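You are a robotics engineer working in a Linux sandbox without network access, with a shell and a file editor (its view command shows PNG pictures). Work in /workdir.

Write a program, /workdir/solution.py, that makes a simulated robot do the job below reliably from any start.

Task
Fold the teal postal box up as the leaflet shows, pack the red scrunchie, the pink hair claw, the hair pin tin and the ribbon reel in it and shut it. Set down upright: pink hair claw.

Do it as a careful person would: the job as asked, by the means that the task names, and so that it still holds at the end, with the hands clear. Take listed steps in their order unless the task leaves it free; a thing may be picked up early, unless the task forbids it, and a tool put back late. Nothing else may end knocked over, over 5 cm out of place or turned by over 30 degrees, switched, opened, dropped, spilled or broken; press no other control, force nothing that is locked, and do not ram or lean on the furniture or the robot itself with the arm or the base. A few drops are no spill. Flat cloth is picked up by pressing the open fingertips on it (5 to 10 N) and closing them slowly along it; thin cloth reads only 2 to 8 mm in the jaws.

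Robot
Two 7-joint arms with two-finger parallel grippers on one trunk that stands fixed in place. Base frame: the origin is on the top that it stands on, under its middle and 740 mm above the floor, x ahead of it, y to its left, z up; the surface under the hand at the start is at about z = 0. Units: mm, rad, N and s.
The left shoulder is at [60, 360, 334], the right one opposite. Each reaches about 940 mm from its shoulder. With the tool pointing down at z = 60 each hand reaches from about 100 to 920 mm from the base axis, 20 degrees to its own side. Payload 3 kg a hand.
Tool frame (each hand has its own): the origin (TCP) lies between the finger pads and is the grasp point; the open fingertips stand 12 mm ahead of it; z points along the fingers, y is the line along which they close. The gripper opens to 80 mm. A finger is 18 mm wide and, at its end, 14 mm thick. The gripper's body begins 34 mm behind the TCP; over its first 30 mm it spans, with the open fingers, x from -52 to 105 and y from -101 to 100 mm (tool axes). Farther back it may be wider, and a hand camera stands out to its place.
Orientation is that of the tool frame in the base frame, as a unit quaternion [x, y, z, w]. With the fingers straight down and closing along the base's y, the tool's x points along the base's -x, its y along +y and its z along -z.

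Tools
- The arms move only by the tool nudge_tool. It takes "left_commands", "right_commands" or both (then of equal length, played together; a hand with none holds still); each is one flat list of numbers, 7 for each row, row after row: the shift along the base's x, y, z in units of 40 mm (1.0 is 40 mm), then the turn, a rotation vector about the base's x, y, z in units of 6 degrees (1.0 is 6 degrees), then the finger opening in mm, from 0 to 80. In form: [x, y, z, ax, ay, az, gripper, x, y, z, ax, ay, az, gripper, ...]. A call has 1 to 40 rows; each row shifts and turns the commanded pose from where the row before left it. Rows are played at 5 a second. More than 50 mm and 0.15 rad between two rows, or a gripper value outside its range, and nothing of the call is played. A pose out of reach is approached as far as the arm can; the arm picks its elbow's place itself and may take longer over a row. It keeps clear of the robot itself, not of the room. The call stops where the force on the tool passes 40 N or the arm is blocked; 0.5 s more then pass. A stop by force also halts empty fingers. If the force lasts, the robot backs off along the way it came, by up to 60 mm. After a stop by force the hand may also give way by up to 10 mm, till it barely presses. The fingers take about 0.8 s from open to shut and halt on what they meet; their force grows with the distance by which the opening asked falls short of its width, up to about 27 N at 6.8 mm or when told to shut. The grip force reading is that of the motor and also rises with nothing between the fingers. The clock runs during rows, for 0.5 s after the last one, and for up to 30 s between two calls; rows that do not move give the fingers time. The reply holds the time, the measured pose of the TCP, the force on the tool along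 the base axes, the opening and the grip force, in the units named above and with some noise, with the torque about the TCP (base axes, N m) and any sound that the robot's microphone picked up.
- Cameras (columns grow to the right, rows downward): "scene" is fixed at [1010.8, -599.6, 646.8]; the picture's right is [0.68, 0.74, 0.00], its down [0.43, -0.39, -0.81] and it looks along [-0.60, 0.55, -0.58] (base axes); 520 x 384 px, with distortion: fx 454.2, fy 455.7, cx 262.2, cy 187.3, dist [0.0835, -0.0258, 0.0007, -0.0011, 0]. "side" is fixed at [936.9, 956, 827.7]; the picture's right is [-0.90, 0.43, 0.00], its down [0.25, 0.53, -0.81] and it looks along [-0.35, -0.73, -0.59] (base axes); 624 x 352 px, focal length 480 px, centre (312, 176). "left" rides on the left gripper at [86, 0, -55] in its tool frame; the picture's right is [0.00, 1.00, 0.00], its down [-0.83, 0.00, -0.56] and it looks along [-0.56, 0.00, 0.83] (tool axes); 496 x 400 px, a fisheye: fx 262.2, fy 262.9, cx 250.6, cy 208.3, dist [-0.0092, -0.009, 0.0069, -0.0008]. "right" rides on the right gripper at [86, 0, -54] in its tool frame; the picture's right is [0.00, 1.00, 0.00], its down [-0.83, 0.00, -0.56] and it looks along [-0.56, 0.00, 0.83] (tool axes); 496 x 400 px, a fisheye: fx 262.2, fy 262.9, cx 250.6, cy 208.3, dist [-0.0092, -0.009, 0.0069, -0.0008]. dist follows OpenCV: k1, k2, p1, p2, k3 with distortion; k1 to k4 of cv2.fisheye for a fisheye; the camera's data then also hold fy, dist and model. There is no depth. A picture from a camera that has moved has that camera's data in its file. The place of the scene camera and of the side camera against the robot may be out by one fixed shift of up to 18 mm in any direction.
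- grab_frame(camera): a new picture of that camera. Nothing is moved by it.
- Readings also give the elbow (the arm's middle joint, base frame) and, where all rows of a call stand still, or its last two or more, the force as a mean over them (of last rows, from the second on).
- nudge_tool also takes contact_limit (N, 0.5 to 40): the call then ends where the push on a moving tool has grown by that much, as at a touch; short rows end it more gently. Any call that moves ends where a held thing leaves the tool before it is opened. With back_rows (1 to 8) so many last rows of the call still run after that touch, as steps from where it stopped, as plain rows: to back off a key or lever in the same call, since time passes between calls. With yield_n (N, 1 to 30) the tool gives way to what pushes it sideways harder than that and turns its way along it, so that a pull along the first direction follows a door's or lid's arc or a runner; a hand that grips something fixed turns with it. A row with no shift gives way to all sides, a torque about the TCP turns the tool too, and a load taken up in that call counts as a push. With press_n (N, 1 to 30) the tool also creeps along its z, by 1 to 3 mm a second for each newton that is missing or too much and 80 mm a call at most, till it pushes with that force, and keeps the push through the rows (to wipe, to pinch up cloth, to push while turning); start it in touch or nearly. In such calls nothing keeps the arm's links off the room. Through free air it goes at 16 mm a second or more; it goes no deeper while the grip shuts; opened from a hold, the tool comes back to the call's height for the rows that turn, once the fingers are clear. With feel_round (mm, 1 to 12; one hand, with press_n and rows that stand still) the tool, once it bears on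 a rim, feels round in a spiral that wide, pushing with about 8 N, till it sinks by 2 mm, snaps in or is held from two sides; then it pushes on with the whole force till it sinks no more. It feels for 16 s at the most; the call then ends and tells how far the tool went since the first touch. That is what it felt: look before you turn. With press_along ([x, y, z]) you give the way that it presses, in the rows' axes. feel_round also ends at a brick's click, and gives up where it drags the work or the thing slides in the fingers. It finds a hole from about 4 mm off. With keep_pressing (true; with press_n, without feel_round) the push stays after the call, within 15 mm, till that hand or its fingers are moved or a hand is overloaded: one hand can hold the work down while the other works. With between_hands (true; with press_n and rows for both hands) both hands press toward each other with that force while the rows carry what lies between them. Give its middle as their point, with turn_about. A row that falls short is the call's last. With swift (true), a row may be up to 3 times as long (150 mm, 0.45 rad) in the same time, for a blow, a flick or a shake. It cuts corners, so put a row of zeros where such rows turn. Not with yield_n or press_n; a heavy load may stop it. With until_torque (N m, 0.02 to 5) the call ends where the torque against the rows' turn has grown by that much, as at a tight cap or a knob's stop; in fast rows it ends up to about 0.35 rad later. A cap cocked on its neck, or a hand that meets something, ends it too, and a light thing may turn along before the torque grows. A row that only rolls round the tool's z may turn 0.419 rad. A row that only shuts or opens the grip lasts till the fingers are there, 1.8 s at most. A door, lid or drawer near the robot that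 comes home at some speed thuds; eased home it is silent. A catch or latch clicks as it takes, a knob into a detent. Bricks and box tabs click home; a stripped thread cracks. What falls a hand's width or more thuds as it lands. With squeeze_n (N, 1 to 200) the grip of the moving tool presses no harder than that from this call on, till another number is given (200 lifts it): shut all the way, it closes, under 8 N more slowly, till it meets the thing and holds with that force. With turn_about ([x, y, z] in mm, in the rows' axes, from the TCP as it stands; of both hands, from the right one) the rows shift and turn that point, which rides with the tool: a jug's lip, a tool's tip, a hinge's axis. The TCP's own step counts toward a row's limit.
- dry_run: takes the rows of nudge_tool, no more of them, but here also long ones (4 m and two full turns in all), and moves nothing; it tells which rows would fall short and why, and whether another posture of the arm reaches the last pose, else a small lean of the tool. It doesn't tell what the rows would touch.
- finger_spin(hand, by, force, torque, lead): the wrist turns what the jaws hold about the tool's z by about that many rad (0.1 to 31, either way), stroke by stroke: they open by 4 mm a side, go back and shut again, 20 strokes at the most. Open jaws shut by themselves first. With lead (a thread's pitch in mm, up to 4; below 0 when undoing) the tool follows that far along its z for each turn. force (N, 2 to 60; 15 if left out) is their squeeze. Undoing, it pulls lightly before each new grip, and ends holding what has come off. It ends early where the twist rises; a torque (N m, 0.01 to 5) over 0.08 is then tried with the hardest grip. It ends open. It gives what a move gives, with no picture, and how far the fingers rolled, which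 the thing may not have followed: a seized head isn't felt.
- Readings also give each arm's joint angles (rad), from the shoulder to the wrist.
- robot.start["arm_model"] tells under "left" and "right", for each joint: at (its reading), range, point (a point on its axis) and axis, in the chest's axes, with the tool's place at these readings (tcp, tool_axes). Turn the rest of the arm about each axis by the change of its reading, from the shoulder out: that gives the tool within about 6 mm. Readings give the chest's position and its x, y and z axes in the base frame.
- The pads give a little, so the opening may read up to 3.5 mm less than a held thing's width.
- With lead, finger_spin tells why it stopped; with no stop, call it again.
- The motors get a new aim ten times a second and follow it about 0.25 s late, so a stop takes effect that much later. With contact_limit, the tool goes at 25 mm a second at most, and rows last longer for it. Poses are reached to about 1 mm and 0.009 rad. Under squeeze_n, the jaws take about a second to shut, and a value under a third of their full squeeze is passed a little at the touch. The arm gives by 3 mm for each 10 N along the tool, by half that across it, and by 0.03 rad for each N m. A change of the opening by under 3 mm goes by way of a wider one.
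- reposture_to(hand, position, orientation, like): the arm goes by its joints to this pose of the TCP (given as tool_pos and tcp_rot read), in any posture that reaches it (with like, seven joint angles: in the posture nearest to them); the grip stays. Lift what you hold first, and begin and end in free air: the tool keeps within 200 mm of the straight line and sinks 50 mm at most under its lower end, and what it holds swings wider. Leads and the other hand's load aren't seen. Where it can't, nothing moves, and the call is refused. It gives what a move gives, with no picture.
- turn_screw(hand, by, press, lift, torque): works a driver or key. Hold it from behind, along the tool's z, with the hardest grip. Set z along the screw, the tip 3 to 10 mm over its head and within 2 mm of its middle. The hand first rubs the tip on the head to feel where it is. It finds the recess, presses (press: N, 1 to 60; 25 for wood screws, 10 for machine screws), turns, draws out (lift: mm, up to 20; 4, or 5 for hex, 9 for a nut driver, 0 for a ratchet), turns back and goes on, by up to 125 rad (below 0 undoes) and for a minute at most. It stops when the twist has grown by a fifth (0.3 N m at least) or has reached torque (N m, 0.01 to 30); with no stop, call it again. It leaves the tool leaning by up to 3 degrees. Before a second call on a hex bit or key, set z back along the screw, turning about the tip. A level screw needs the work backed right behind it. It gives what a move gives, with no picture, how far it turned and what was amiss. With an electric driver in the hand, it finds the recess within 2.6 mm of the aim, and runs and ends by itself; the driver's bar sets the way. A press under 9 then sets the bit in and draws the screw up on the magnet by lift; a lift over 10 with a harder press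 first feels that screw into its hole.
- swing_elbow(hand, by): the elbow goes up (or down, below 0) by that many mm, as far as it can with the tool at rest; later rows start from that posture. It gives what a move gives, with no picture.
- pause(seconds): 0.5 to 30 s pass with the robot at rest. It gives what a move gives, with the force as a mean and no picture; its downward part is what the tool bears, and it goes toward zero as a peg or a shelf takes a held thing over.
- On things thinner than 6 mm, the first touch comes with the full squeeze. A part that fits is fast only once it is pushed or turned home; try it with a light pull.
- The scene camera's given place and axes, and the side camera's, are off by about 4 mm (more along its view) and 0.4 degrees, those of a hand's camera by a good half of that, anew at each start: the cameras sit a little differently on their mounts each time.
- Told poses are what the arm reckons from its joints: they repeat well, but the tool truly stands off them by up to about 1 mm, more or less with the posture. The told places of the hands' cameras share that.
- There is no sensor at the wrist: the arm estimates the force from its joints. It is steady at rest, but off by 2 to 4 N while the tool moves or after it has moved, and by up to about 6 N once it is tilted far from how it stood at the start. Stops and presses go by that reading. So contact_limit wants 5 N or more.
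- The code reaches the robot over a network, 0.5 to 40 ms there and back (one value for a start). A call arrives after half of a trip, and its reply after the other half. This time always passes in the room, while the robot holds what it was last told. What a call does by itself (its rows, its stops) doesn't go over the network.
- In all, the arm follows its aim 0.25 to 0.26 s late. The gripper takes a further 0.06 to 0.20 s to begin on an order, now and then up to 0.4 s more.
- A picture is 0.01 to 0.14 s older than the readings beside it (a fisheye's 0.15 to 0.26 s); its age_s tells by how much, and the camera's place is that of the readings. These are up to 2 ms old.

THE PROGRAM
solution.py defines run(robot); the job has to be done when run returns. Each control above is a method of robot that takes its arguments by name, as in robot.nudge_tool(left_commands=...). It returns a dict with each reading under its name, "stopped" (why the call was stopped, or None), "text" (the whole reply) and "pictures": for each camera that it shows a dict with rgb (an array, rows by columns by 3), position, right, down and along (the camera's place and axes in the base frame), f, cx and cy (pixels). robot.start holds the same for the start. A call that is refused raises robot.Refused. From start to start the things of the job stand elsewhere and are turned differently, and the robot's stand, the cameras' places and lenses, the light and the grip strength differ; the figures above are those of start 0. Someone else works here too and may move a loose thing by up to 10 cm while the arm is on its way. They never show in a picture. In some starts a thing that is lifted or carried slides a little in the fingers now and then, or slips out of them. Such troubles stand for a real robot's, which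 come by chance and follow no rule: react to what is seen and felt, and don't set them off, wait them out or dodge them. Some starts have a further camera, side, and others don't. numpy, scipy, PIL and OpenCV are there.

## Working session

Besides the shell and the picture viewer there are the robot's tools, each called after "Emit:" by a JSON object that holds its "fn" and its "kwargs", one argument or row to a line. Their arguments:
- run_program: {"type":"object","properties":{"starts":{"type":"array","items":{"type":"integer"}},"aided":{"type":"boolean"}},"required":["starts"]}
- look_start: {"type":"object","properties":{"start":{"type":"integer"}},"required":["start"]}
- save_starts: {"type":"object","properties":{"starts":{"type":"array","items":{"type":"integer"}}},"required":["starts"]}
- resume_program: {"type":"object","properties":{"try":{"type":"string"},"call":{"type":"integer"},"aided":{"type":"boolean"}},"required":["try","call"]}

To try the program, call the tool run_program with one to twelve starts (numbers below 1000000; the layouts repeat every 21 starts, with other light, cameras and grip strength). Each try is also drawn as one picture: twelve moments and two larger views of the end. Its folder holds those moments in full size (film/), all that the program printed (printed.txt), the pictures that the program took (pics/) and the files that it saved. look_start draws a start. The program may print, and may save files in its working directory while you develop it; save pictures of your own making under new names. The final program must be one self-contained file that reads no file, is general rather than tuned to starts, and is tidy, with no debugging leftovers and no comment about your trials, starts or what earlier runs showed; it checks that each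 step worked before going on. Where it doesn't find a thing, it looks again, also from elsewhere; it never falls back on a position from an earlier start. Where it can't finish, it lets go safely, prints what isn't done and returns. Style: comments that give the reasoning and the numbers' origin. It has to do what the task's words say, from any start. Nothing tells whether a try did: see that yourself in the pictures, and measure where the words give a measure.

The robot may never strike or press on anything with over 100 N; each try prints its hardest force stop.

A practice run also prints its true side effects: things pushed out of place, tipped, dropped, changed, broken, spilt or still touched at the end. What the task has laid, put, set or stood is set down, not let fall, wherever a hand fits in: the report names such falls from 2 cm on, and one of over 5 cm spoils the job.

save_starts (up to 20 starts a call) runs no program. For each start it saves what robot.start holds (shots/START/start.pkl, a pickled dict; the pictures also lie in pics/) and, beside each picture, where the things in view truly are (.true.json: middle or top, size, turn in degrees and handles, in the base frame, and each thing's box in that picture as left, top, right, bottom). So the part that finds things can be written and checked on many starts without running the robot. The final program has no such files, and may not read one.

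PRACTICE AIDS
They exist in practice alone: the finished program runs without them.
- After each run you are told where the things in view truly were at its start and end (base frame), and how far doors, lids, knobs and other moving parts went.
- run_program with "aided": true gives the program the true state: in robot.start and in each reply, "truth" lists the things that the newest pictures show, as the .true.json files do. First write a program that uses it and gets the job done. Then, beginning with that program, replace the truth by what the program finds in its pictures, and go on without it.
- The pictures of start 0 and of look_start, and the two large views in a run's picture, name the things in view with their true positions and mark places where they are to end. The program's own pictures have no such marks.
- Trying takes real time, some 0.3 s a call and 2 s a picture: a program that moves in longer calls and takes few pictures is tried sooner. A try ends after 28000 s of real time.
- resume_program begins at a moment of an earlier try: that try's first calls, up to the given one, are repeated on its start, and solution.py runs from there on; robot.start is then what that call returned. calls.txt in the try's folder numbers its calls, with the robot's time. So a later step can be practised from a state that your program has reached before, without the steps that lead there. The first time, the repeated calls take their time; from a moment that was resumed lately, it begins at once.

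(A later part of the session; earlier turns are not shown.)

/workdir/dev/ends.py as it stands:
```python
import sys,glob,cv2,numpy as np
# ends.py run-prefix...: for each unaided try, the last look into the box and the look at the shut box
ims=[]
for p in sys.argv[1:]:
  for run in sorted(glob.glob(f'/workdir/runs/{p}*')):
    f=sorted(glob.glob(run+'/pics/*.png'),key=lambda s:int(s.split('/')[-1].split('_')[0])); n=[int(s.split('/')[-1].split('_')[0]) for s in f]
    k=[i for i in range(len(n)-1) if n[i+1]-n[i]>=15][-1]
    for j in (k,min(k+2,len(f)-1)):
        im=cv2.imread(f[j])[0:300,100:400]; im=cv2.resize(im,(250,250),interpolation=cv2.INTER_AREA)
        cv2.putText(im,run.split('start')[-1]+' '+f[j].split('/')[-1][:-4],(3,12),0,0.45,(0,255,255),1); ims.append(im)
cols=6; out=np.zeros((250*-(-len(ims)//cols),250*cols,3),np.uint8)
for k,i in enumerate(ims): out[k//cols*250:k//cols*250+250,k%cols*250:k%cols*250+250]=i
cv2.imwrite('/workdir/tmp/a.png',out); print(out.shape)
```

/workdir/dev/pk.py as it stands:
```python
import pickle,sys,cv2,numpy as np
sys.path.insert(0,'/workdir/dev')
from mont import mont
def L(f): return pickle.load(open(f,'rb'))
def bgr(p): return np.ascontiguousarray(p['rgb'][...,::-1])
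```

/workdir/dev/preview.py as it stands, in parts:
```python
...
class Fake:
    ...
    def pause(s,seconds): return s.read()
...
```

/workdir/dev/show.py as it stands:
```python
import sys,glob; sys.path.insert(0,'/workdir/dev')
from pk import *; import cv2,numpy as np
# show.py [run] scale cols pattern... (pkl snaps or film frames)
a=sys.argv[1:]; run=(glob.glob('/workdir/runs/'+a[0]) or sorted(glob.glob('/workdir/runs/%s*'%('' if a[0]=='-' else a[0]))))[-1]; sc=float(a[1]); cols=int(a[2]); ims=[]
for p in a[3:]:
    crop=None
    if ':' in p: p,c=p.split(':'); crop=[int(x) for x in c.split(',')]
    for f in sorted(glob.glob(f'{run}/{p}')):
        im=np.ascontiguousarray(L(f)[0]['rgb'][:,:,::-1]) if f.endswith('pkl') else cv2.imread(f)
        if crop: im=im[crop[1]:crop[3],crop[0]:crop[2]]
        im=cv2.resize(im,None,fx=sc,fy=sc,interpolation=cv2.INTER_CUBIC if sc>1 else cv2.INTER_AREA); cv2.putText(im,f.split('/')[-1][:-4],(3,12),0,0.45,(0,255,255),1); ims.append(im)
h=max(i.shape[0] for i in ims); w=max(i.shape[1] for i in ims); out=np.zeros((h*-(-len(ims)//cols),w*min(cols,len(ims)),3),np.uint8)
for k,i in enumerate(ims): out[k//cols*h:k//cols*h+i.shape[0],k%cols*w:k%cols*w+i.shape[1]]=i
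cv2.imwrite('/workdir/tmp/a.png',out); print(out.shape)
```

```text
truly, parts that move: teal postal box left front ear turns from 90 (shut) to 0 (open) degrees: -0 at the start, -17.7 to 147 on the way, 89.6 at the end; teal postal box left side turns from 90 (shut) to 0 (open) degrees: 0 at the start, -0.1 to 142.5 on the way, 90 at the end; teal postal box left lid wing turns from 90 (shut) to 0 (open) degrees: 0 at the start, 0 to 154.9 on the way, 92.2 at the end; teal postal box inner wall turns from 90 (shut) to 0 (open) degrees: 0 at the start, 0 to 109.4 on the way, 90.4 at the end; teal postal box wall top turns from 90 (shut) to 0 (open) degrees: -0 at the start, -0.2 to 96.4 on the way, 88.8 at the end; teal postal box front wall turns from 90 (shut) to 0 (open) degrees: -0 at the start, -0.1 to 90.6 on the way, 89.4 at the end; teal postal box left back ear turns from 90 (shut) to 0 (open) degrees: 0 at the start, -17.7 to 160.8 on the way, 89.4 at the end; teal postal box back wall turns from 90 (shut) to 0 (open) degrees: -0 at the start, -0.9 to 88.1 on the way, 87.6 at the end
The box is folded, packed and shut.

start 612345: the program ran to its end; ended at 1047 s after 498 calls; force stops 2, the hardest at 40 N; side effects: none; picture: runs/109_start612345/film.png
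truly, at the start (base frame, mm): teal postal box middle [65.0, -174.0, 2.0], turned -175.0 degrees; red scrunchie middle [99.0, 132.0, 14.0], its own corners [[76.0, 148.0, 14.0], [79.0, 112.0, 13.0], [122.0, 114.0, 13.0], [121.0, 148.0, 14.0]], 72% lying open; teal postal box inside top [66.0, -176.0, 3.0], turned -175.0 degrees; pink hair claw middle [99.0, 214.0, 19.0], turned -90.0 degrees; hair pin tin middle [189.0, 214.0, 14.0], turned -90.0 degrees; ribbon reel middle [189.0, 132.0, 15.0], turned -90.0 degrees; box leaflet middle [408.0, -185.0, 133.0], turned -81.0 degrees
truly, at the end (base frame, mm): teal postal box middle [153.0, -146.0, 2.0], turned -180.0 degrees; red scrunchie middle [115.0, -182.0, 12.0], its own corners [[131.0, -159.0, 13.0], [95.0, -163.0, 13.0], [98.0, -206.0, 12.0], [132.0, -204.0, 13.0]], 72% lying open; teal postal box inside top [153.0, -148.0, 3.0], turned -180.0 degrees; pink hair claw middle [117.0, -107.0, 18.0], turned -44.0 degrees; hair pin tin middle [188.0, -104.0, 13.0], turned -161.0 degrees; ribbon reel middle [189.0, -177.0, 14.0], turned -74.0 degrees; box leaflet middle [409.0, -186.0, 133.0], turned -81.0 degrees
truly, parts that move: teal postal box left side turns from 90 (shut) to 0 (open) degrees: 0 at the start, -0.2 to 139.2 on the way, 91.3 at the end; teal postal box left back ear turns from 90 (shut) to 0 (open) degrees: 0 at the start, -9.6 to 162.2 on the way, 89.5 at the end; teal postal box left front ear turns from 90 (shut) to 0 (open) degrees: -0 at the start, -9.6 to 148 on the way, 89.6 at the end; teal postal box left lid wing turns from 90 (shut) to 0 (open) degrees: 0 at the start, 0 to 154.6 on the way, 92 at the end; teal postal box back wall turns from 90 (shut) to 0 (open) degrees: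 -0 at the start, -0.5 to 87.9 on the way, 87.6 at the end; teal postal box front wall turns from 90 (shut) to 0 (open) degrees: -0 at the start, -0 to 90.5 on the way, 89.4 at the end; teal postal box wall top turns from 90 (shut) to 0 (open) degrees: -0 at the start, -0.3 to 92.7 on the way, 88.5 at the end; teal postal box inner wall turns from 90 (shut) to 0 (open) degrees: 0 at the start, 0 to 109.7 on the way, 90.7 at the end
raising the near side: stopped in row 2 (left hand): the force on the tool passed its limit at 40 N (the readings are from after the stop); the commanded pose is now the measured one
packing the hair pin tin: the fingers closed on nothing
The box is folded, packed and shut.

start 790001: the program ran to its end; ended at 958 s after 454 calls; force stops 0; side effects: none; picture: runs/109_start790001/film.png
truly, at the start (base frame, mm): teal postal box middle [70.0, -178.0, 2.0], turned 177.0 degrees; red scrunchie middle [102.0, 140.0, 14.0], its own corners [[78.0, 154.0, 14.0], [85.0, 118.0, 13.0], [128.0, 125.0, 13.0], [123.0, 159.0, 14.0]], 71% lying open; teal postal box inside top [70.0, -179.0, 3.0], turned 177.0 degrees; pink hair claw middle [93.0, 221.0, 19.0], turned -83.0 degrees; hair pin tin middle [182.0, 232.0, 14.0], turned -83.0 degrees; ribbon reel middle [192.0, 150.0, 15.0], turned -83.0 degrees; box leaflet middle [470.0, -99.0, 133.0], turned -98.0 degrees
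truly, at the end (base frame, mm): teal postal box middle [231.0, -27.0, 2.0], turned 179.0 degrees; red scrunchie middle [194.0, -64.0, 12.0], its own corners [[210.0, -41.0, 13.0], [174.0, -45.0, 13.0], [177.0, -89.0, 12.0], [211.0, -87.0, 13.0]], 72% lying open; teal postal box inside top [231.0, -29.0, 3.0], turned 179.0 degrees; pink hair claw middle [199.0, 11.0, 18.0], turned -47.0 degrees; hair pin tin middle [264.0, 11.0, 13.0], turned -169.0 degrees; ribbon reel middle [272.0, -61.0, 14.0], turned -79.0 degrees; box leaflet middle [469.0, -99.0, 133.0], turned -98.0 degrees
truly, parts that move: teal postal box left front ear turns from 90 (shut) to 0 (open) degrees: -0 at the start, -12 to 146.8 on the way, 89.6 at the end; teal postal box left side turns from 90 (shut) to 0 (open) degrees: 0 at the start, -0.1 to 140.3 on the way, 89.7 at the end; teal postal box left back ear turns from 90 (shut) to 0 (open) degrees: 0 at the start, -12 to 165.5 on the way, 92.2 at the end; teal postal box back wall turns from 90 (shut) to 0 (open) degrees: -0 at the start, -0.8 to 87.9 on the way, 87.9 at the end; teal postal box front wall turns from 90 (shut) to 0 (open) degrees: -0 at the start, -0 to 90.6 on the way, 89.4 at the end; teal postal box wall top turns from 90 (shut) to 0 (open) degrees: -0 at the start, -0.3 to 98.7 on the way, 89 at the end; teal postal box inner wall turns from 90 (shut) to 0 (open) degrees: 0 at the start, 0 to 111.5 on the way, 90.2 at the end; teal postal box right side turns from 90 (shut) to 0 (open) degrees: -0 at the start, -0 to 137.9 on the way, 91.1 at the end
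The box is folded, packed and shut.

start 999983: the program ran to its end; ended at 888 s after 408 calls; force stops 2, the hardest at 40 N; side effects: none; picture: runs/109_start999983/film.png
truly, at the start (base frame, mm): teal postal box middle [462.0, 61.0, 2.0], turned 10.0 degrees; red scrunchie middle [485.0, -225.0, 14.0], its own corners [[508.0, -242.0, 14.0], [505.0, -206.0, 13.0], [461.0, -208.0, 13.0], [462.0, -242.0, 14.0]], 72% lying open; teal postal box inside top [462.0, 62.0, 3.0], turned 10.0 degrees; pink hair claw middle [485.0, -307.0, 19.0], turned 90.0 degrees; hair pin tin middle [395.0, -307.0, 14.0], turned 90.0 degrees; ribbon reel middle [395.0, -225.0, 15.0], turned 90.0 degrees; teal postal box right front ear middle [598.0, -39.0, 2.0], turned to -0.0 degrees (shut 90.0, open 0.0); teal postal box front wall middle [484.0, -59.0, 2.0], turned to -0.0 degrees (shut 90.0, open 0.0); teal postal box right side middle [576.0, 82.0, 2.0], turned to 0.0 degrees (shut 90.0, open 0.0); teal postal box wall top middle [489.0, -86.0, 2.0], turned to -0.0 degrees (shut 90.0, open 0.0); teal postal box inner wall middle [494.0, -113.0, 2.0], turned to 0.0 degrees (shut 90.0, open 0.0); teal postal box left front ear middle [370.0, -81.0, 2.0], turned to -0.0 degrees (shut 90.0, open 0.0); teal postal box right back ear middle [554.0, 200.0, 2.0], turned to 0.0 degrees (shut 90.0, open 0.0); teal postal box left side middle [348.0, 39.0, 2.0], turned to 0.0 degrees (shut 90.0, open 0.0); teal postal box back wall middle [440.0, 180.0, 2.0], turned to -0.0 degrees (shut 90.0, open 0.0); order tray middle [440.0, -266.0, 6.0], turned 90.0 degrees
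truly, at the end (base frame, mm): teal postal box middle [532.0, -10.0, 2.0], turned 3.0 degrees; red scrunchie middle [569.0, -49.0, 12.0], its own corners [[591.0, -32.0, 13.0], [555.0, -24.0, 12.0], [546.0, -67.0, 12.0], [579.0, -75.0, 12.0]], 71% lying open; teal postal box inside top [532.0, -9.0, 3.0], turned 3.0 degrees; teal postal box lid middle [532.0, -4.0, 47.0], turned to 93.9 degrees (shut 90.0, open 0.0); teal postal box wall top middle [537.0, -104.0, 51.0], turned to 89.2 degrees (shut 90.0, open 0.0); teal postal box left lid wing middle [447.0, -11.0, 28.0], turned to 94.9 degrees (shut 90.0, open 0.0); teal postal box right lid wing middle [618.0, -2.0, 28.0], turned to 92.6 degrees (shut 90.0, open 0.0); teal postal box inner wall middle [537.0, -100.0, 27.0], turned to 90.0 degrees (shut 90.0, open 0.0); teal postal box lid flap middle [537.0, -96.0, 24.0], turned to 85.9 degrees (shut 90.0, open 0.0); teal postal box left side middle [441.0, -16.0, 26.0], turned to 89.9 degrees (shut 90.0, open 0.0); teal postal box front wall middle [538.0, -107.0, 26.0], turned to 89.4 degrees (shut 90.0, open 0.0); teal postal box right side middle [624.0, -5.0, 26.0], turned to 89.6 degrees (shut 90.0, open 0.0); teal postal box back wall middle [527.0, 87.0, 26.0], turned to 88.0 degrees (shut 90.0, open 0.0); teal postal box left front ear middle [475.0, -107.0, 26.0], turned to 89.6 degrees (shut 90.0, open 0.0); teal postal box right front ear middle [600.0, -100.0, 26.0], turned to 89.6 degrees (shut 90.0, open 0.0); teal postal box left back ear middle [463.0, 77.0, 26.0], turned to 93.3 degrees (shut 90.0, open 0.0)
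truly, parts that move: teal postal box right front ear turns from 90 (shut) to 0 (open) degrees: -0 at the start, -12.5 to 147.1 on the way, 89.6 at the end; teal postal box front wall turns from 90 (shut) to 0 (open) degrees: -0 at the start, -0.3 to 90.6 on the way, 89.4 at the end; teal postal box right side turns from 90 (shut) to 0 (open) degrees: 0 at the start, 0 to 140.6 on the way, 89.6 at the end; teal postal box wall top turns from 90 (shut) to 0 (open) degrees: -0 at the start, -0.4 to 94.1 on the way, 89.2 at the end; teal postal box inner wall turns from 90 (shut) to 0 (open) degrees: 0 at the start, 0 to 108.8 on the way, 90 at the end; teal postal box left front ear turns from 90 (shut) to 0 (open) degrees: -0 at the start, -0.8 to 146.5 on the way, 89.6 at the end; teal postal box right back ear turns from 90 (shut) to 0 (open) degrees: 0 at the start, -12.5 to 160.8 on the way, 92.6 at the end; teal postal box left side turns from 90 (shut) to 0 (open) degrees: 0 at the start, 0 to 138.6 on the way, 89.9 at the end
moving the flat box into reach: stopped in row 8 (left hand): the force on the tool passed its limit at 40 N (the readings are from after the stop); the commanded pose is now the measured one
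raising the near side: stopped in row 4 (left hand): the force on the tool passed its limit at 40 N (the readings are from after the stop); the commanded pose is now the measured one
The box is folded, packed and shut.
```

```bash
cd /workdir && python3 dev/ends.py 109; grep -n "def shut" -A75 src/50_fold.py
```

```text
(1000, 1500, 3)
415:    def shut(self):
416-        arms, box = self.arms, self.box
417-        hand, other = box.lid_hand, box.front_hand
418-
419-        def at_front(v, z):
420-            # The hand leans away from the other one as far as its camera stays clear of the table.
421-            return box.pose((0, v, z), 90, (0, -np.interp(z, (44, 68), (37, 45))), 60, lead=(0, 1, 0))
422-
423-        # The front hand first keeps the box from sliding, then tucks the flap in behind the front wall.
424-        self.park()
425-        arms.hover({other: at_front(-112, 50)})
426-        arms.move(other, at_front(-112, 50), at_front(-99, 44), step=12)
427-        self.push_lid_up()
428-        self.angles.update(back=52, lid=57)  # as they spring back unless the flap holds them
429-        arms.move(hand, *[self.on_lid(angle) for angle in (125, 135, 145, 155, 162, 166)], step=12)
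430-        try:
431-            arms.move(other, at_front(-110, 50), at_front(-110, 68), at_front(-81, 68), step=4)
432-            arms.move(hand, self.on_lid(170.5), step=2)
433-        finally:
434-            arms.move(other, at_front(-135, 68), step=10)  # lifted from under the lid, it would bend the flap back
435-        # The lid stays down only once it has been pressed right home, a little past level.
436-        arms.move(hand, self.on_lid(179), step=3)
437-        arms.press(hand, 13, settle=10)
438-        self.robot.pause(seconds=DWELL)
439-        arms.move(hand, arms.aim[hand].but(UP * 20), step=5, free=True)
440-        return self.is_shut()
441-
442-    def is_shut(self):
443-        """Seen from behind the box, a lid that stands open by 3 degrees hides the table beyond the front wall."""
444-        hand = self.box.lid_hand
445-        # Beside the shut lid, the sides show only their brown cut edges, as if they leant in by 2 degrees.
446-        shut = {**self.angles, "back": 90, "lid": 90, ("side", FAR): 92, ("side", NEAR): 92}
447-        behind = self.view_box(hand, -90, v=300)
448-        if search_angle(behind, self.box, shut, "lid", range(0, 91, 2)) > 45:
449-            self.angles = shut
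450-        self.look(hand, v=0)
451-        return search_angle(behind, self.box, shut, "lid", range(0, 91, 2)) > 85
```

View /workdir/tmp/a.png

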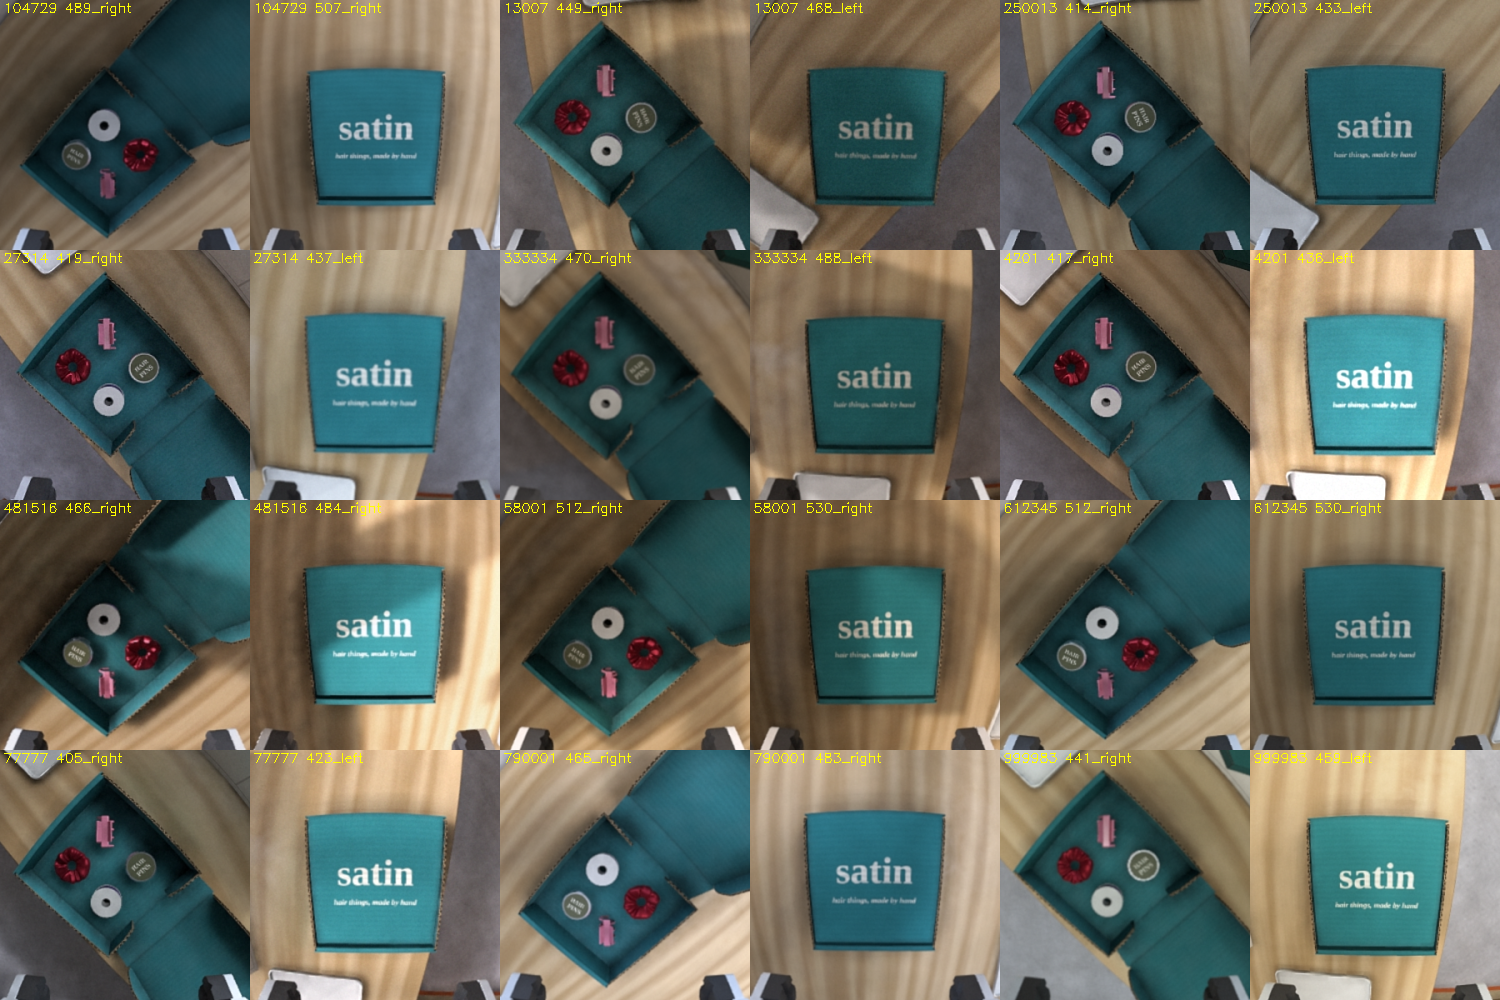

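```bash
cd /workdir && cmp solution.py tmp/solution_107.py && cp solution.py tmp/final_33.py && cat > solution.py <<'E'
def run(robot):
    for _ in range(4):
        robot.pause(seconds=30)
E
tail -3 runs/109_start27314/calls.txt; grep -n "def fold_wing" -A50 src/50_fold.py; ls runs/109_start333334/pics | grep png | tr '\n' ' '
```

```text
384 824.2 s grab_frame
385 827.0 s nudge_tool
386 827.0 s grab_frame
297:    def fold_wing(self, side):
298-        arms, box, name = self.arms, self.box, ("wing", side)
299-        way = -1 if box.skew == FRONT else 1  # as for the sides
300-        far_hand, near_hand = (box.lid_hand, box.front_hand)[::way]
301-        hand, holder = (far_hand, near_hand)[::side]
302-        spin = -180 * way if side == FAR else 0
303-        middle = 235 if way > 0 else 215  # of the wing, or short of it where the lid lies at the end of the arms' reach
304-        # The holder stands as near as the wrists allow: by the lid's other crease, the whole lid would tip up.
305-        hold = self.holder(-39 * side, middle - 14 * side * way, 0 if side == FAR else -180 * way, 22)
306-        goals = {hand: box.pose((125 * side, middle, 0), spin), holder: hold}
307-        arms.hover({far_hand: goals[far_hand]})
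308-        arms.hover({near_hand: goals[near_hand].but(-box.v * 100 * way)}, height=65)
309-        arms.hover({near_hand: goals[near_hand]}, height=65)
310-        self.angles.setdefault(name, 0)
311-        self.glance(hand, name)
312-        self.hold(holder, hold, 25, brace=(0 if side == FAR else -3, 0, 0))
313-        if self.angles[name] < 18:
314-            self.lift_edge(hand, (WING_U * side, middle - 7 * side * way, 0), (side, 0, 0), WING, spin, push=14)
315-        # An arm from the near side has its wrist close to the leaflet and can lean out only a little.
316-        lean = (12, 10 * way) if side == FAR else (-4 if box.skew else -12, 0)
317-        crease = (WING_U * side, 247 + 41 * side * way, BOARD / 2)
318-        self.fold_over(hand, name, crease, (side, 0, 0), WING, spin, lean, 161)
319-        arms.hover({near_hand: arms.aim[near_hand].but(-box.v * 150 * way)}, height=65)
320-        self.look(far_hand, name, v=160)
321-        return self.angles[name] > 86
322-
323-    def fold_flap(self):
324-        arms, box = self.arms, self.box
325-        hand, holder = box.lid_hand, box.front_hand
326-        hold = self.holder(-8, 200, 90, 10)
327-        arms.hover({hand: box.pose((30, 380, 0), -90), holder: hold.but(-box.v * 150)})
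328-        arms.hover({holder: hold})
329-        self.angles.setdefault("flap", 0)
330-        self.glance(hand, "flap")
331-        self.hold(holder, hold)
332-        if self.angles["flap"] < 18:
333-            self.lift_edge(hand, (30, FLAP_V, 0), (0, 1, 0), FLAP, -90, push=13)
334-        # The flap is left short of upright: it is its spring against the front wall that keeps the lid down.
335-        self.fold_over(hand, "flap", (-40, FLAP_V, BOARD / 2), (0, 1, 0), FLAP, -90, (0, 20), 135)
336-        arms.hover({holder: arms.aim[holder].but(-box.v * 200)}, height=65)
337-        self.look(hand, "flap", v=200)
338-        return self.angles["flap"] > 70
339-
340-    def behind_lid(self, angles):
341-        """Poses in which the open fingers push on the lid's outside, while it and the back wall turn as one."""
342-        lean = 20 if self.box.skew == BACK else 30  # close to its own foot the wrist cannot bend back further
343-        return [pose.but(opening=60) for pose in
344-                self.arc((0, BACK_V, BOARD / 2), (0, 1, 0), 228, angles, -90, (0, lean), bite=20)]
345-
346-    def push_lid_up(self):
347-        arms, hand = self.arms, self.box.lid_hand
000_left.png 000_right.png 000_scene.png 000_side.png 002_left.png 003_right.png 006_left.png 007_right.png 019_right.png 030_right.png 039_right.png 041_left.png 044_left.png 046_left.png 049_right.png 051_right.png 055_right.png 058_right.png 079_right.png 090_right.png 095_left.png 114_left.png 128_right.png 133_left.png 145_left.png 148_right.png 166_right.png 169_left.png 187_left.png 190_right.png 209_right.png 250_left.png 254_right.png 272_right.png 282_left.png 286_left.png 302_right.png 308_left.png 326_left.png 335_left.png 339_left.png 351_left.png 361_left.png 385_right.png 387_right.png 391_right.png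 395_right.png 406_right.png 408_right.png 412_right.png 416_right.png 427_right.png 429_right.png 433_right.png 437_right.png 447_right.png 449_right.png 453_right.png 458_right.png 468_right.png 470_right.png 486_left.png 488_left.png 
```

Emit:
{"fn": "resume_program", "kwargs": {
  "try": "109_start27314",
  "call": 385
}}

```text
start 27314: the program ran to its end; ended at 949 s after 4 calls; force stops 0; side effects: none; picture: runs/110_start27314/film.png
truly, at the start (base frame, mm): teal postal box middle [496.0, 85.0, 2.0], turned 2.0 degrees; red scrunchie middle [487.0, -220.0, 14.0], its own corners [[510.0, -236.0, 14.0], [506.0, -200.0, 13.0], [462.0, -203.0, 13.0], [464.0, -237.0, 14.0]], 73% lying open; teal postal box inside top [496.0, 87.0, 3.0], turned 2.0 degrees; pink hair claw middle [489.0, -302.0, 19.0], turned 92.0 degrees; hair pin tin middle [399.0, -305.0, 14.0], turned 92.0 degrees; ribbon reel middle [397.0, -223.0, 15.0], turned 92.0 degrees; order tray middle [443.0, -262.0, 6.0], turned 92.0 degrees; teal postal box front wall middle [499.0, -36.0, 2.0], turned to -0.0 degrees (shut 90.0, open 0.0); teal postal box right front ear middle [615.0, -34.0, 2.0], turned to -0.0 degrees (shut 90.0, open 0.0); teal postal box wall top middle [500.0, -64.0, 2.0], turned to -0.0 degrees (shut 90.0, open 0.0); teal postal box right side middle [612.0, 89.0, 2.0], turned to 0.0 degrees (shut 90.0, open 0.0); teal postal box inner wall middle [500.0, -91.0, 2.0], turned to 0.0 degrees (shut 90.0, open 0.0); teal postal box left front ear middle [383.0, -40.0, 2.0], turned to -0.0 degrees (shut 90.0, open 0.0); teal postal box left side middle [379.0, 82.0, 2.0], turned to 0.0 degrees (shut 90.0, open 0.0); teal postal box back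 wall middle [492.0, 207.0, 2.0], turned to -0.0 degrees (shut 90.0, open 0.0); teal postal box right back ear middle [608.0, 209.0, 2.0], turned to 0.0 degrees (shut 90.0, open 0.0)
truly, at the end (base frame, mm): teal postal box middle [545.0, 5.0, 2.0], turned 8.0 degrees; red scrunchie middle [591.0, -33.0, 12.0], its own corners [[610.0, -13.0, 13.0], [574.0, -11.0, 12.0], [571.0, -55.0, 12.0], [605.0, -58.0, 12.0]], 72% lying open; teal postal box inside top [545.0, 7.0, 3.0], turned 8.0 degrees; pink hair claw middle [519.0, -39.0, 18.0], turned 53.0 degrees; hair pin tin middle [505.0, 35.0, 13.0], turned -175.0 degrees; ribbon reel middle [577.0, 45.0, 14.0], turned 84.0 degrees; teal postal box lid middle [544.0, 12.0, 49.0], turned to 93.2 degrees (shut 90.0, open 0.0); teal postal box wall top middle [557.0, -87.0, 51.0], turned to 89.6 degrees (shut 90.0, open 0.0); teal postal box right lid wing middle [629.0, 21.0, 29.0], turned to 93.5 degrees (shut 90.0, open 0.0); teal postal box lid flap middle [556.0, -79.0, 27.0], turned to 86.6 degrees (shut 90.0, open 0.0); teal postal box left lid wing middle [459.0, -3.0, 29.0], turned to 93.8 degrees (shut 90.0, open 0.0); teal postal box inner wall middle [557.0, -84.0, 26.0], turned to 89.6 degrees (shut 90.0, open 0.0); teal postal box right side middle [636.0, 18.0, 26.0], turned to 89.7 degrees (shut 90.0, open 0.0); teal postal box front wall middle [558.0, -91.0, 26.0], turned to 89.4 degrees (shut 90.0, open 0.0); teal postal box left side middle [455.0, -7.0, 26.0], turned to 91.3 degrees (shut 90.0, open 0.0); teal postal box back wall middle [532.0, 102.0, 26.0], turned to 88.0 degrees (shut 90.0, open 0.0)
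truly, parts that move: teal postal box front wall turns from 90 (shut) to 0 (open) degrees: -0 at the start, -0 to 90.5 on the way, 89.4 at the end; teal postal box right front ear turns from 90 (shut) to 0 (open) degrees: -0 at the start, -8.6 to 147.8 on the way, 89.6 at the end; teal postal box wall top turns from 90 (shut) to 0 (open) degrees: -0 at the start, -0.3 to 97.9 on the way, 89.6 at the end; teal postal box right side turns from 90 (shut) to 0 (open) degrees: 0 at the start, 0 to 138.7 on the way, 89.7 at the end; teal postal box inner wall turns from 90 (shut) to 0 (open) degrees: 0 at the start, 0 to 110.3 on the way, 89.6 at the end; teal postal box left front ear turns from 90 (shut) to 0 (open) degrees: -0 at the start, -0.9 to 147.4 on the way, 89.6 at the end; teal postal box left side turns from 90 (shut) to 0 (open) degrees: 0 at the start, 0 to 137.1 on the way, 91.3 at the end; teal postal box back wall turns from 90 (shut) to 0 (open) degrees: -0 at the start, -0.7 to 88 on the way, 88 at the end
```

```bash
cd /workdir && cp tmp/final_33.py solution.py && wc -l solution.py
```

```text
1641 solution.py
```

```bash
cd /workdir && python3 dev/show.py 109_start333334 0.8 3 'pics/28[26]_left.png' 'pics/30[28]_*.png' 'pics/326_left.png' 'film/*1[01]*'; ls runs/109_start333334/film; cmp solution.py runs/109_start333334/solution.py && echo same
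```

```text
(960, 1536, 3)
00_0s.png
01_39s.png
02_68s.png
03_106s.png
04_160s.png
05_206s.png
06_308s.png
07_390s.png
08_538s.png
09_743s.png
10_824s.png
11_939s.png
same
```

View /workdir/tmp/a.png

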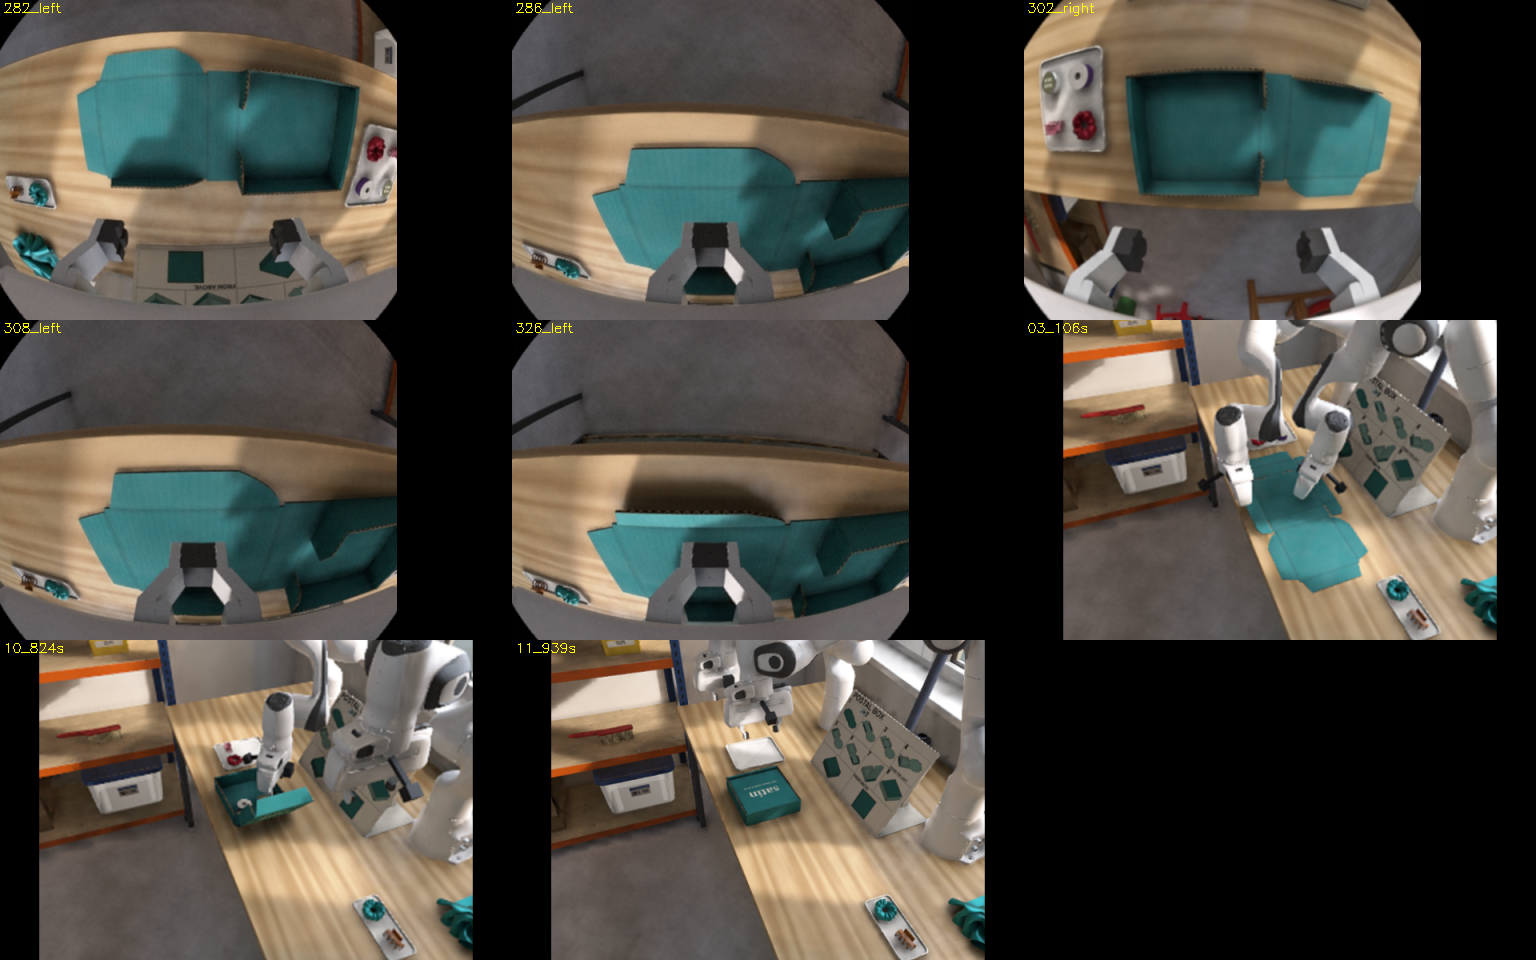

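```bash
cd /workdir && sed -n 1,40p solution.py; cat src/30_goods.py; grep -n -i -E "open\(|pickle|imwrite|truth|\btrial|\bstart [0-9]|debug|TODO|earlier|\bruns?\b" solution.py; awk 'length>120' solution.py | wc -l; grep -l "slipped out" runs/*/printed.txt | tr '\n' ' '
```

```text
"""Folds the postal box as its leaflet shows, packs the four goods in it and shuts it.

Everything is found with the two hand cameras: the box by fitting a model of its panels to the edges of the teal
board, the goods by their colours and shapes. One hand holds the board while the other folds. Each step ends with a
look or a feel, and is tried again if it has not worked. Lengths are in mm, angles in degrees, forces in N.
"""
import re
from contextlib import suppress

import cv2
import numpy as np
from scipy import ndimage
from scipy.spatial.transform import Rotation

HANDS = ("left", "right")
UP = np.array([0.0, 0.0, 1.0])
FINGERS_DOWN = np.diag([-1.0, 1.0, -1.0])
TIP_AHEAD, FINGER_WIDTH, FINGER_THICK, MAX_OPENING = 12.0, 18.0, 14.0, 80.0
MAX_ROWS = 40
ARM_FEET = {"left": np.array([60.0, 360.0, 0.0]), "right": np.array([60.0, -360.0, 0.0])}
POLE = np.array([-70.0, 0.0, 0.0])  # it stands between the arms
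CAMERA = np.array([86.0, 0.0, -55.0])


class Halted(Exception):
    """A step was broken off on its way and may be tried again."""


class OutOfReach(Halted):
    """An arm fell short of its aim without touching anything."""


class Unfinished(Exception):
    """A step did not work and cannot be mended."""


def unit(v):
    v = np.asarray(v, float)
    return v / np.linalg.norm(v)



SCRUNCHIE, CLAW, TIN, REEL = "red scrunchie", "pink hair claw", "hair pin tin", "ribbon reel"
# For each good: the height over the table of the part that is looked for (its middle, or the top of tin and reel),
# and its width between the fingers.
GOODS = {REEL: (25, 46), TIN: (23, 46), SCRUNCHIE: (15, 60), CLAW: (20, 24)}
FINE = 1.5


def ring(inner, outer):
    """A stencil of the points between two radii, in cells of FINE mm."""
    steps = FINE * np.arange(-int(outer / FINE), int(outer / FINE) + 1)
    radius = np.hypot(steps, steps[:, None])
    return ((radius >= inner) & (radius <= outer)).astype(np.uint8)


def mean_over(image, stencil):
    return cv2.filter2D(image.astype(np.float32), -1, stencil / stencil.sum())


def likeness(name, rgb):
    """For a picture redrawn as from straight above: how well the good fits each point (about 1 where it lies),
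    and which points may belong to it."""
    red, green, blue = colour = np.log(rgb + 10)
    if name == REEL:
        # A white flange, 46 mm across, round a 13 mm hole that is darker by a third or more.
        white = rgb.min(0) + 10
        return 3 * (1 - cv2.dilate(rgb.max(0) + 10, ring(0, 3)) / cv2.erode(white, ring(12, 16))), None
    if name == TIN:
        # A dull olive label, 40 mm across; nearly all round it, what lies beyond is brighter or more teal.
        def around(radius):
            return np.array([np.roll(colour, np.round(radius / FINE * level(angle)[:2]).astype(int), (1, 2))
                             for angle in range(0, 360, 20)])

        olive = (2 * green > red + blue + 0.05) & (np.abs(red - green + 0.03) < 0.2)
        rise = around(25) - around(17)
        contrast = np.maximum(rise.max(1), 0.6 * (rise[:, 1] - rise[:, 0]))
        return 3 * np.sort(contrast, 0)[3] * mean_over(olive, ring(0, 18)), None
    scarlet = (red - green > 0.8) & (blue > green)
    if name == SCRUNCHIE:
        return 1.3 * (mean_over(scarlet, ring(0, 30)) - mean_over(scarlet, ring(36, 44))), scarlet
    # The scrunchie's gloss and its blurred rim are pink too.
    gloss = cv2.dilate((mean_over(scarlet, ring(0, 12)) > 0.45).astype(np.uint8), ring(0, 8))
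    pink = (red - green > 0.25) & (blue - green > 0.07) & (red > blue) & (gloss == 0)
    return 2 * (mean_over(pink, ring(0, 24)) - mean_over(pink, ring(36, 44))), pink


def find_good(view, leaflet, name, near, within):
    """The good's frame, if it shows within that distance of a point. The claw's heading is that of its hinge."""
    steps = np.arange(-within - 45, within + 45, FINE)
    ground = np.stack(np.meshgrid(near[0] + steps, near[1] + steps, [GOODS[name][0]]), -1)[:, :, 0]
    pixels = view.project(ground)
    score, mask = likeness(name, np.array([sample(view.rgb[..., i], pixels) for i in range(3)]))
    # The figures on the leaflet look like the reel's hole. Of two likely spots, the nearer is the likelier.
    distance = np.hypot(steps, steps[:, None])
    score[(distance > within) | behind_leaflet(leaflet, view.camera()[0], ground)] = 0
    if score.max() < 0.5:
        return None
    best = np.where(score >= 0.5, score - distance / 400, -np.inf).argmax()
    apart = np.linalg.norm(ground - ground.reshape(-1, 3)[best], axis=-1)
    if mask is None:
        return Frame(ground[(apart < 8) & (score > 0.7 * score.flat[best])].mean(0), 0)
    shape = cv2.moments(cv2.convexHull(ground[mask & (apart < 42)][:, :2].astype(np.float32)))
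    return Frame((shape["m10"] / shape["m00"], shape["m01"] / shape["m00"]),
                 bearing((shape["mu20"] - shape["mu02"], 2 * shape["mu11"])) / 2)


def find_goods(views, leaflet):
    """Rough places of all goods, or None. Red things lie on the floor too, so the scrunchie counts only with two
    of the others near it; one that is not seen will be looked for from there."""
    best = {}
    for view in views:
        scrunchie = find_good(view, leaflet, SCRUNCHIE, view.camera()[0], 520)
        if scrunchie:
            seen = {name: find_good(view, leaflet, name, scrunchie.origin, 200) for name in GOODS}
            best = max(best, {name: frame for name, frame in seen.items() if frame}, key=len)
    return {name: best.get(name, best[SCRUNCHIE]) for name in GOODS} if len(best) > 2 else None
225:        # Fingertips that slip on the board give a jolt of force. A hand that has run into something lags its aim:
395:    hand share the one array, so calibrating it corrects the earlier ones too.
843:        """Runs a step until it reports that it worked; after a stop the hands let go and the box is found anew."""
1310:            # The outer finger runs along the side wall, the inner one round the crease, 38 mm from it. The lean
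1471:                # The arm keeps a little further from the pole than a dry run tells.
1631:def run(robot):
0
runs/100_start6/printed.txt 
```

```bash
cd /workdir && python3 - <<'E'
import glob,cv2,numpy as np
rows=[]
for run,skip in (('107_start220',0),('108_start223',0),('109_start13007',4),('109_start612345',4)):
    f=sorted(glob.glob(f'runs/{run}/pics/*.png'),key=lambda s:int(s.split('/')[-1].split('_')[0])); n=[int(s.split('/')[-1].split('_')[0]) for s in f]
    gaps=[i for i in range(len(n)-1) if n[i+1]-n[i]>=19]
    k=[g for g in gaps if n[g]<n[-1]-90][-1]+3+skip
    ims=[]
    for j in range(k,k+7):
        im=cv2.resize(cv2.imread(f[j]),(223,180),interpolation=cv2.INTER_AREA); cv2.putText(im,run[9:]+' '+f[j].split('/')[-1][:-4],(3,12),0,0.4,(0,255,255),1); ims.append(im)
    rows.append(np.hstack(ims))
cv2.imwrite('tmp/a.png',np.vstack(rows))
E
python3 -m py_compile solution.py && cmp solution.py runs/109_start999983/solution.py && echo "final file = tested file"
```

```text
final file = tested file
```

View /workdir/tmp/a.png

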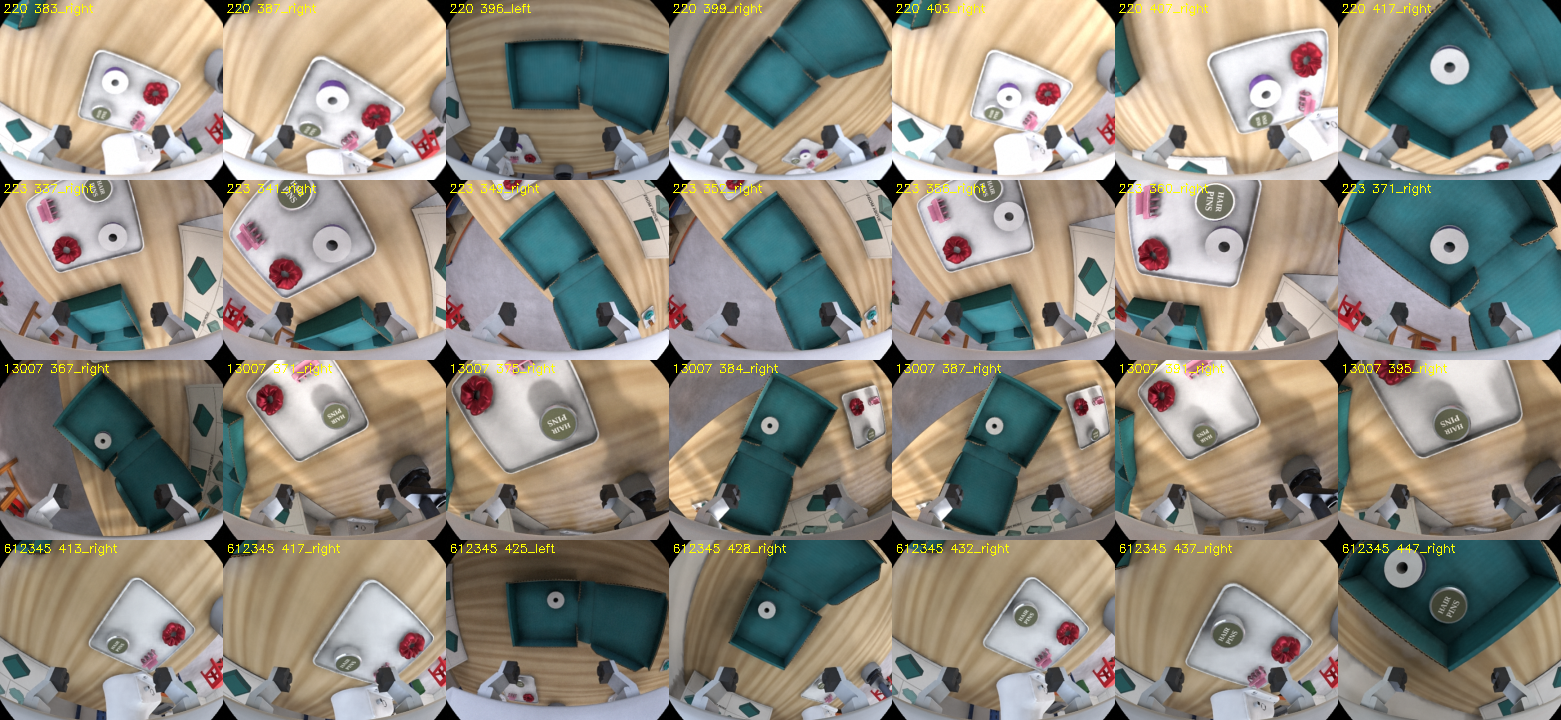

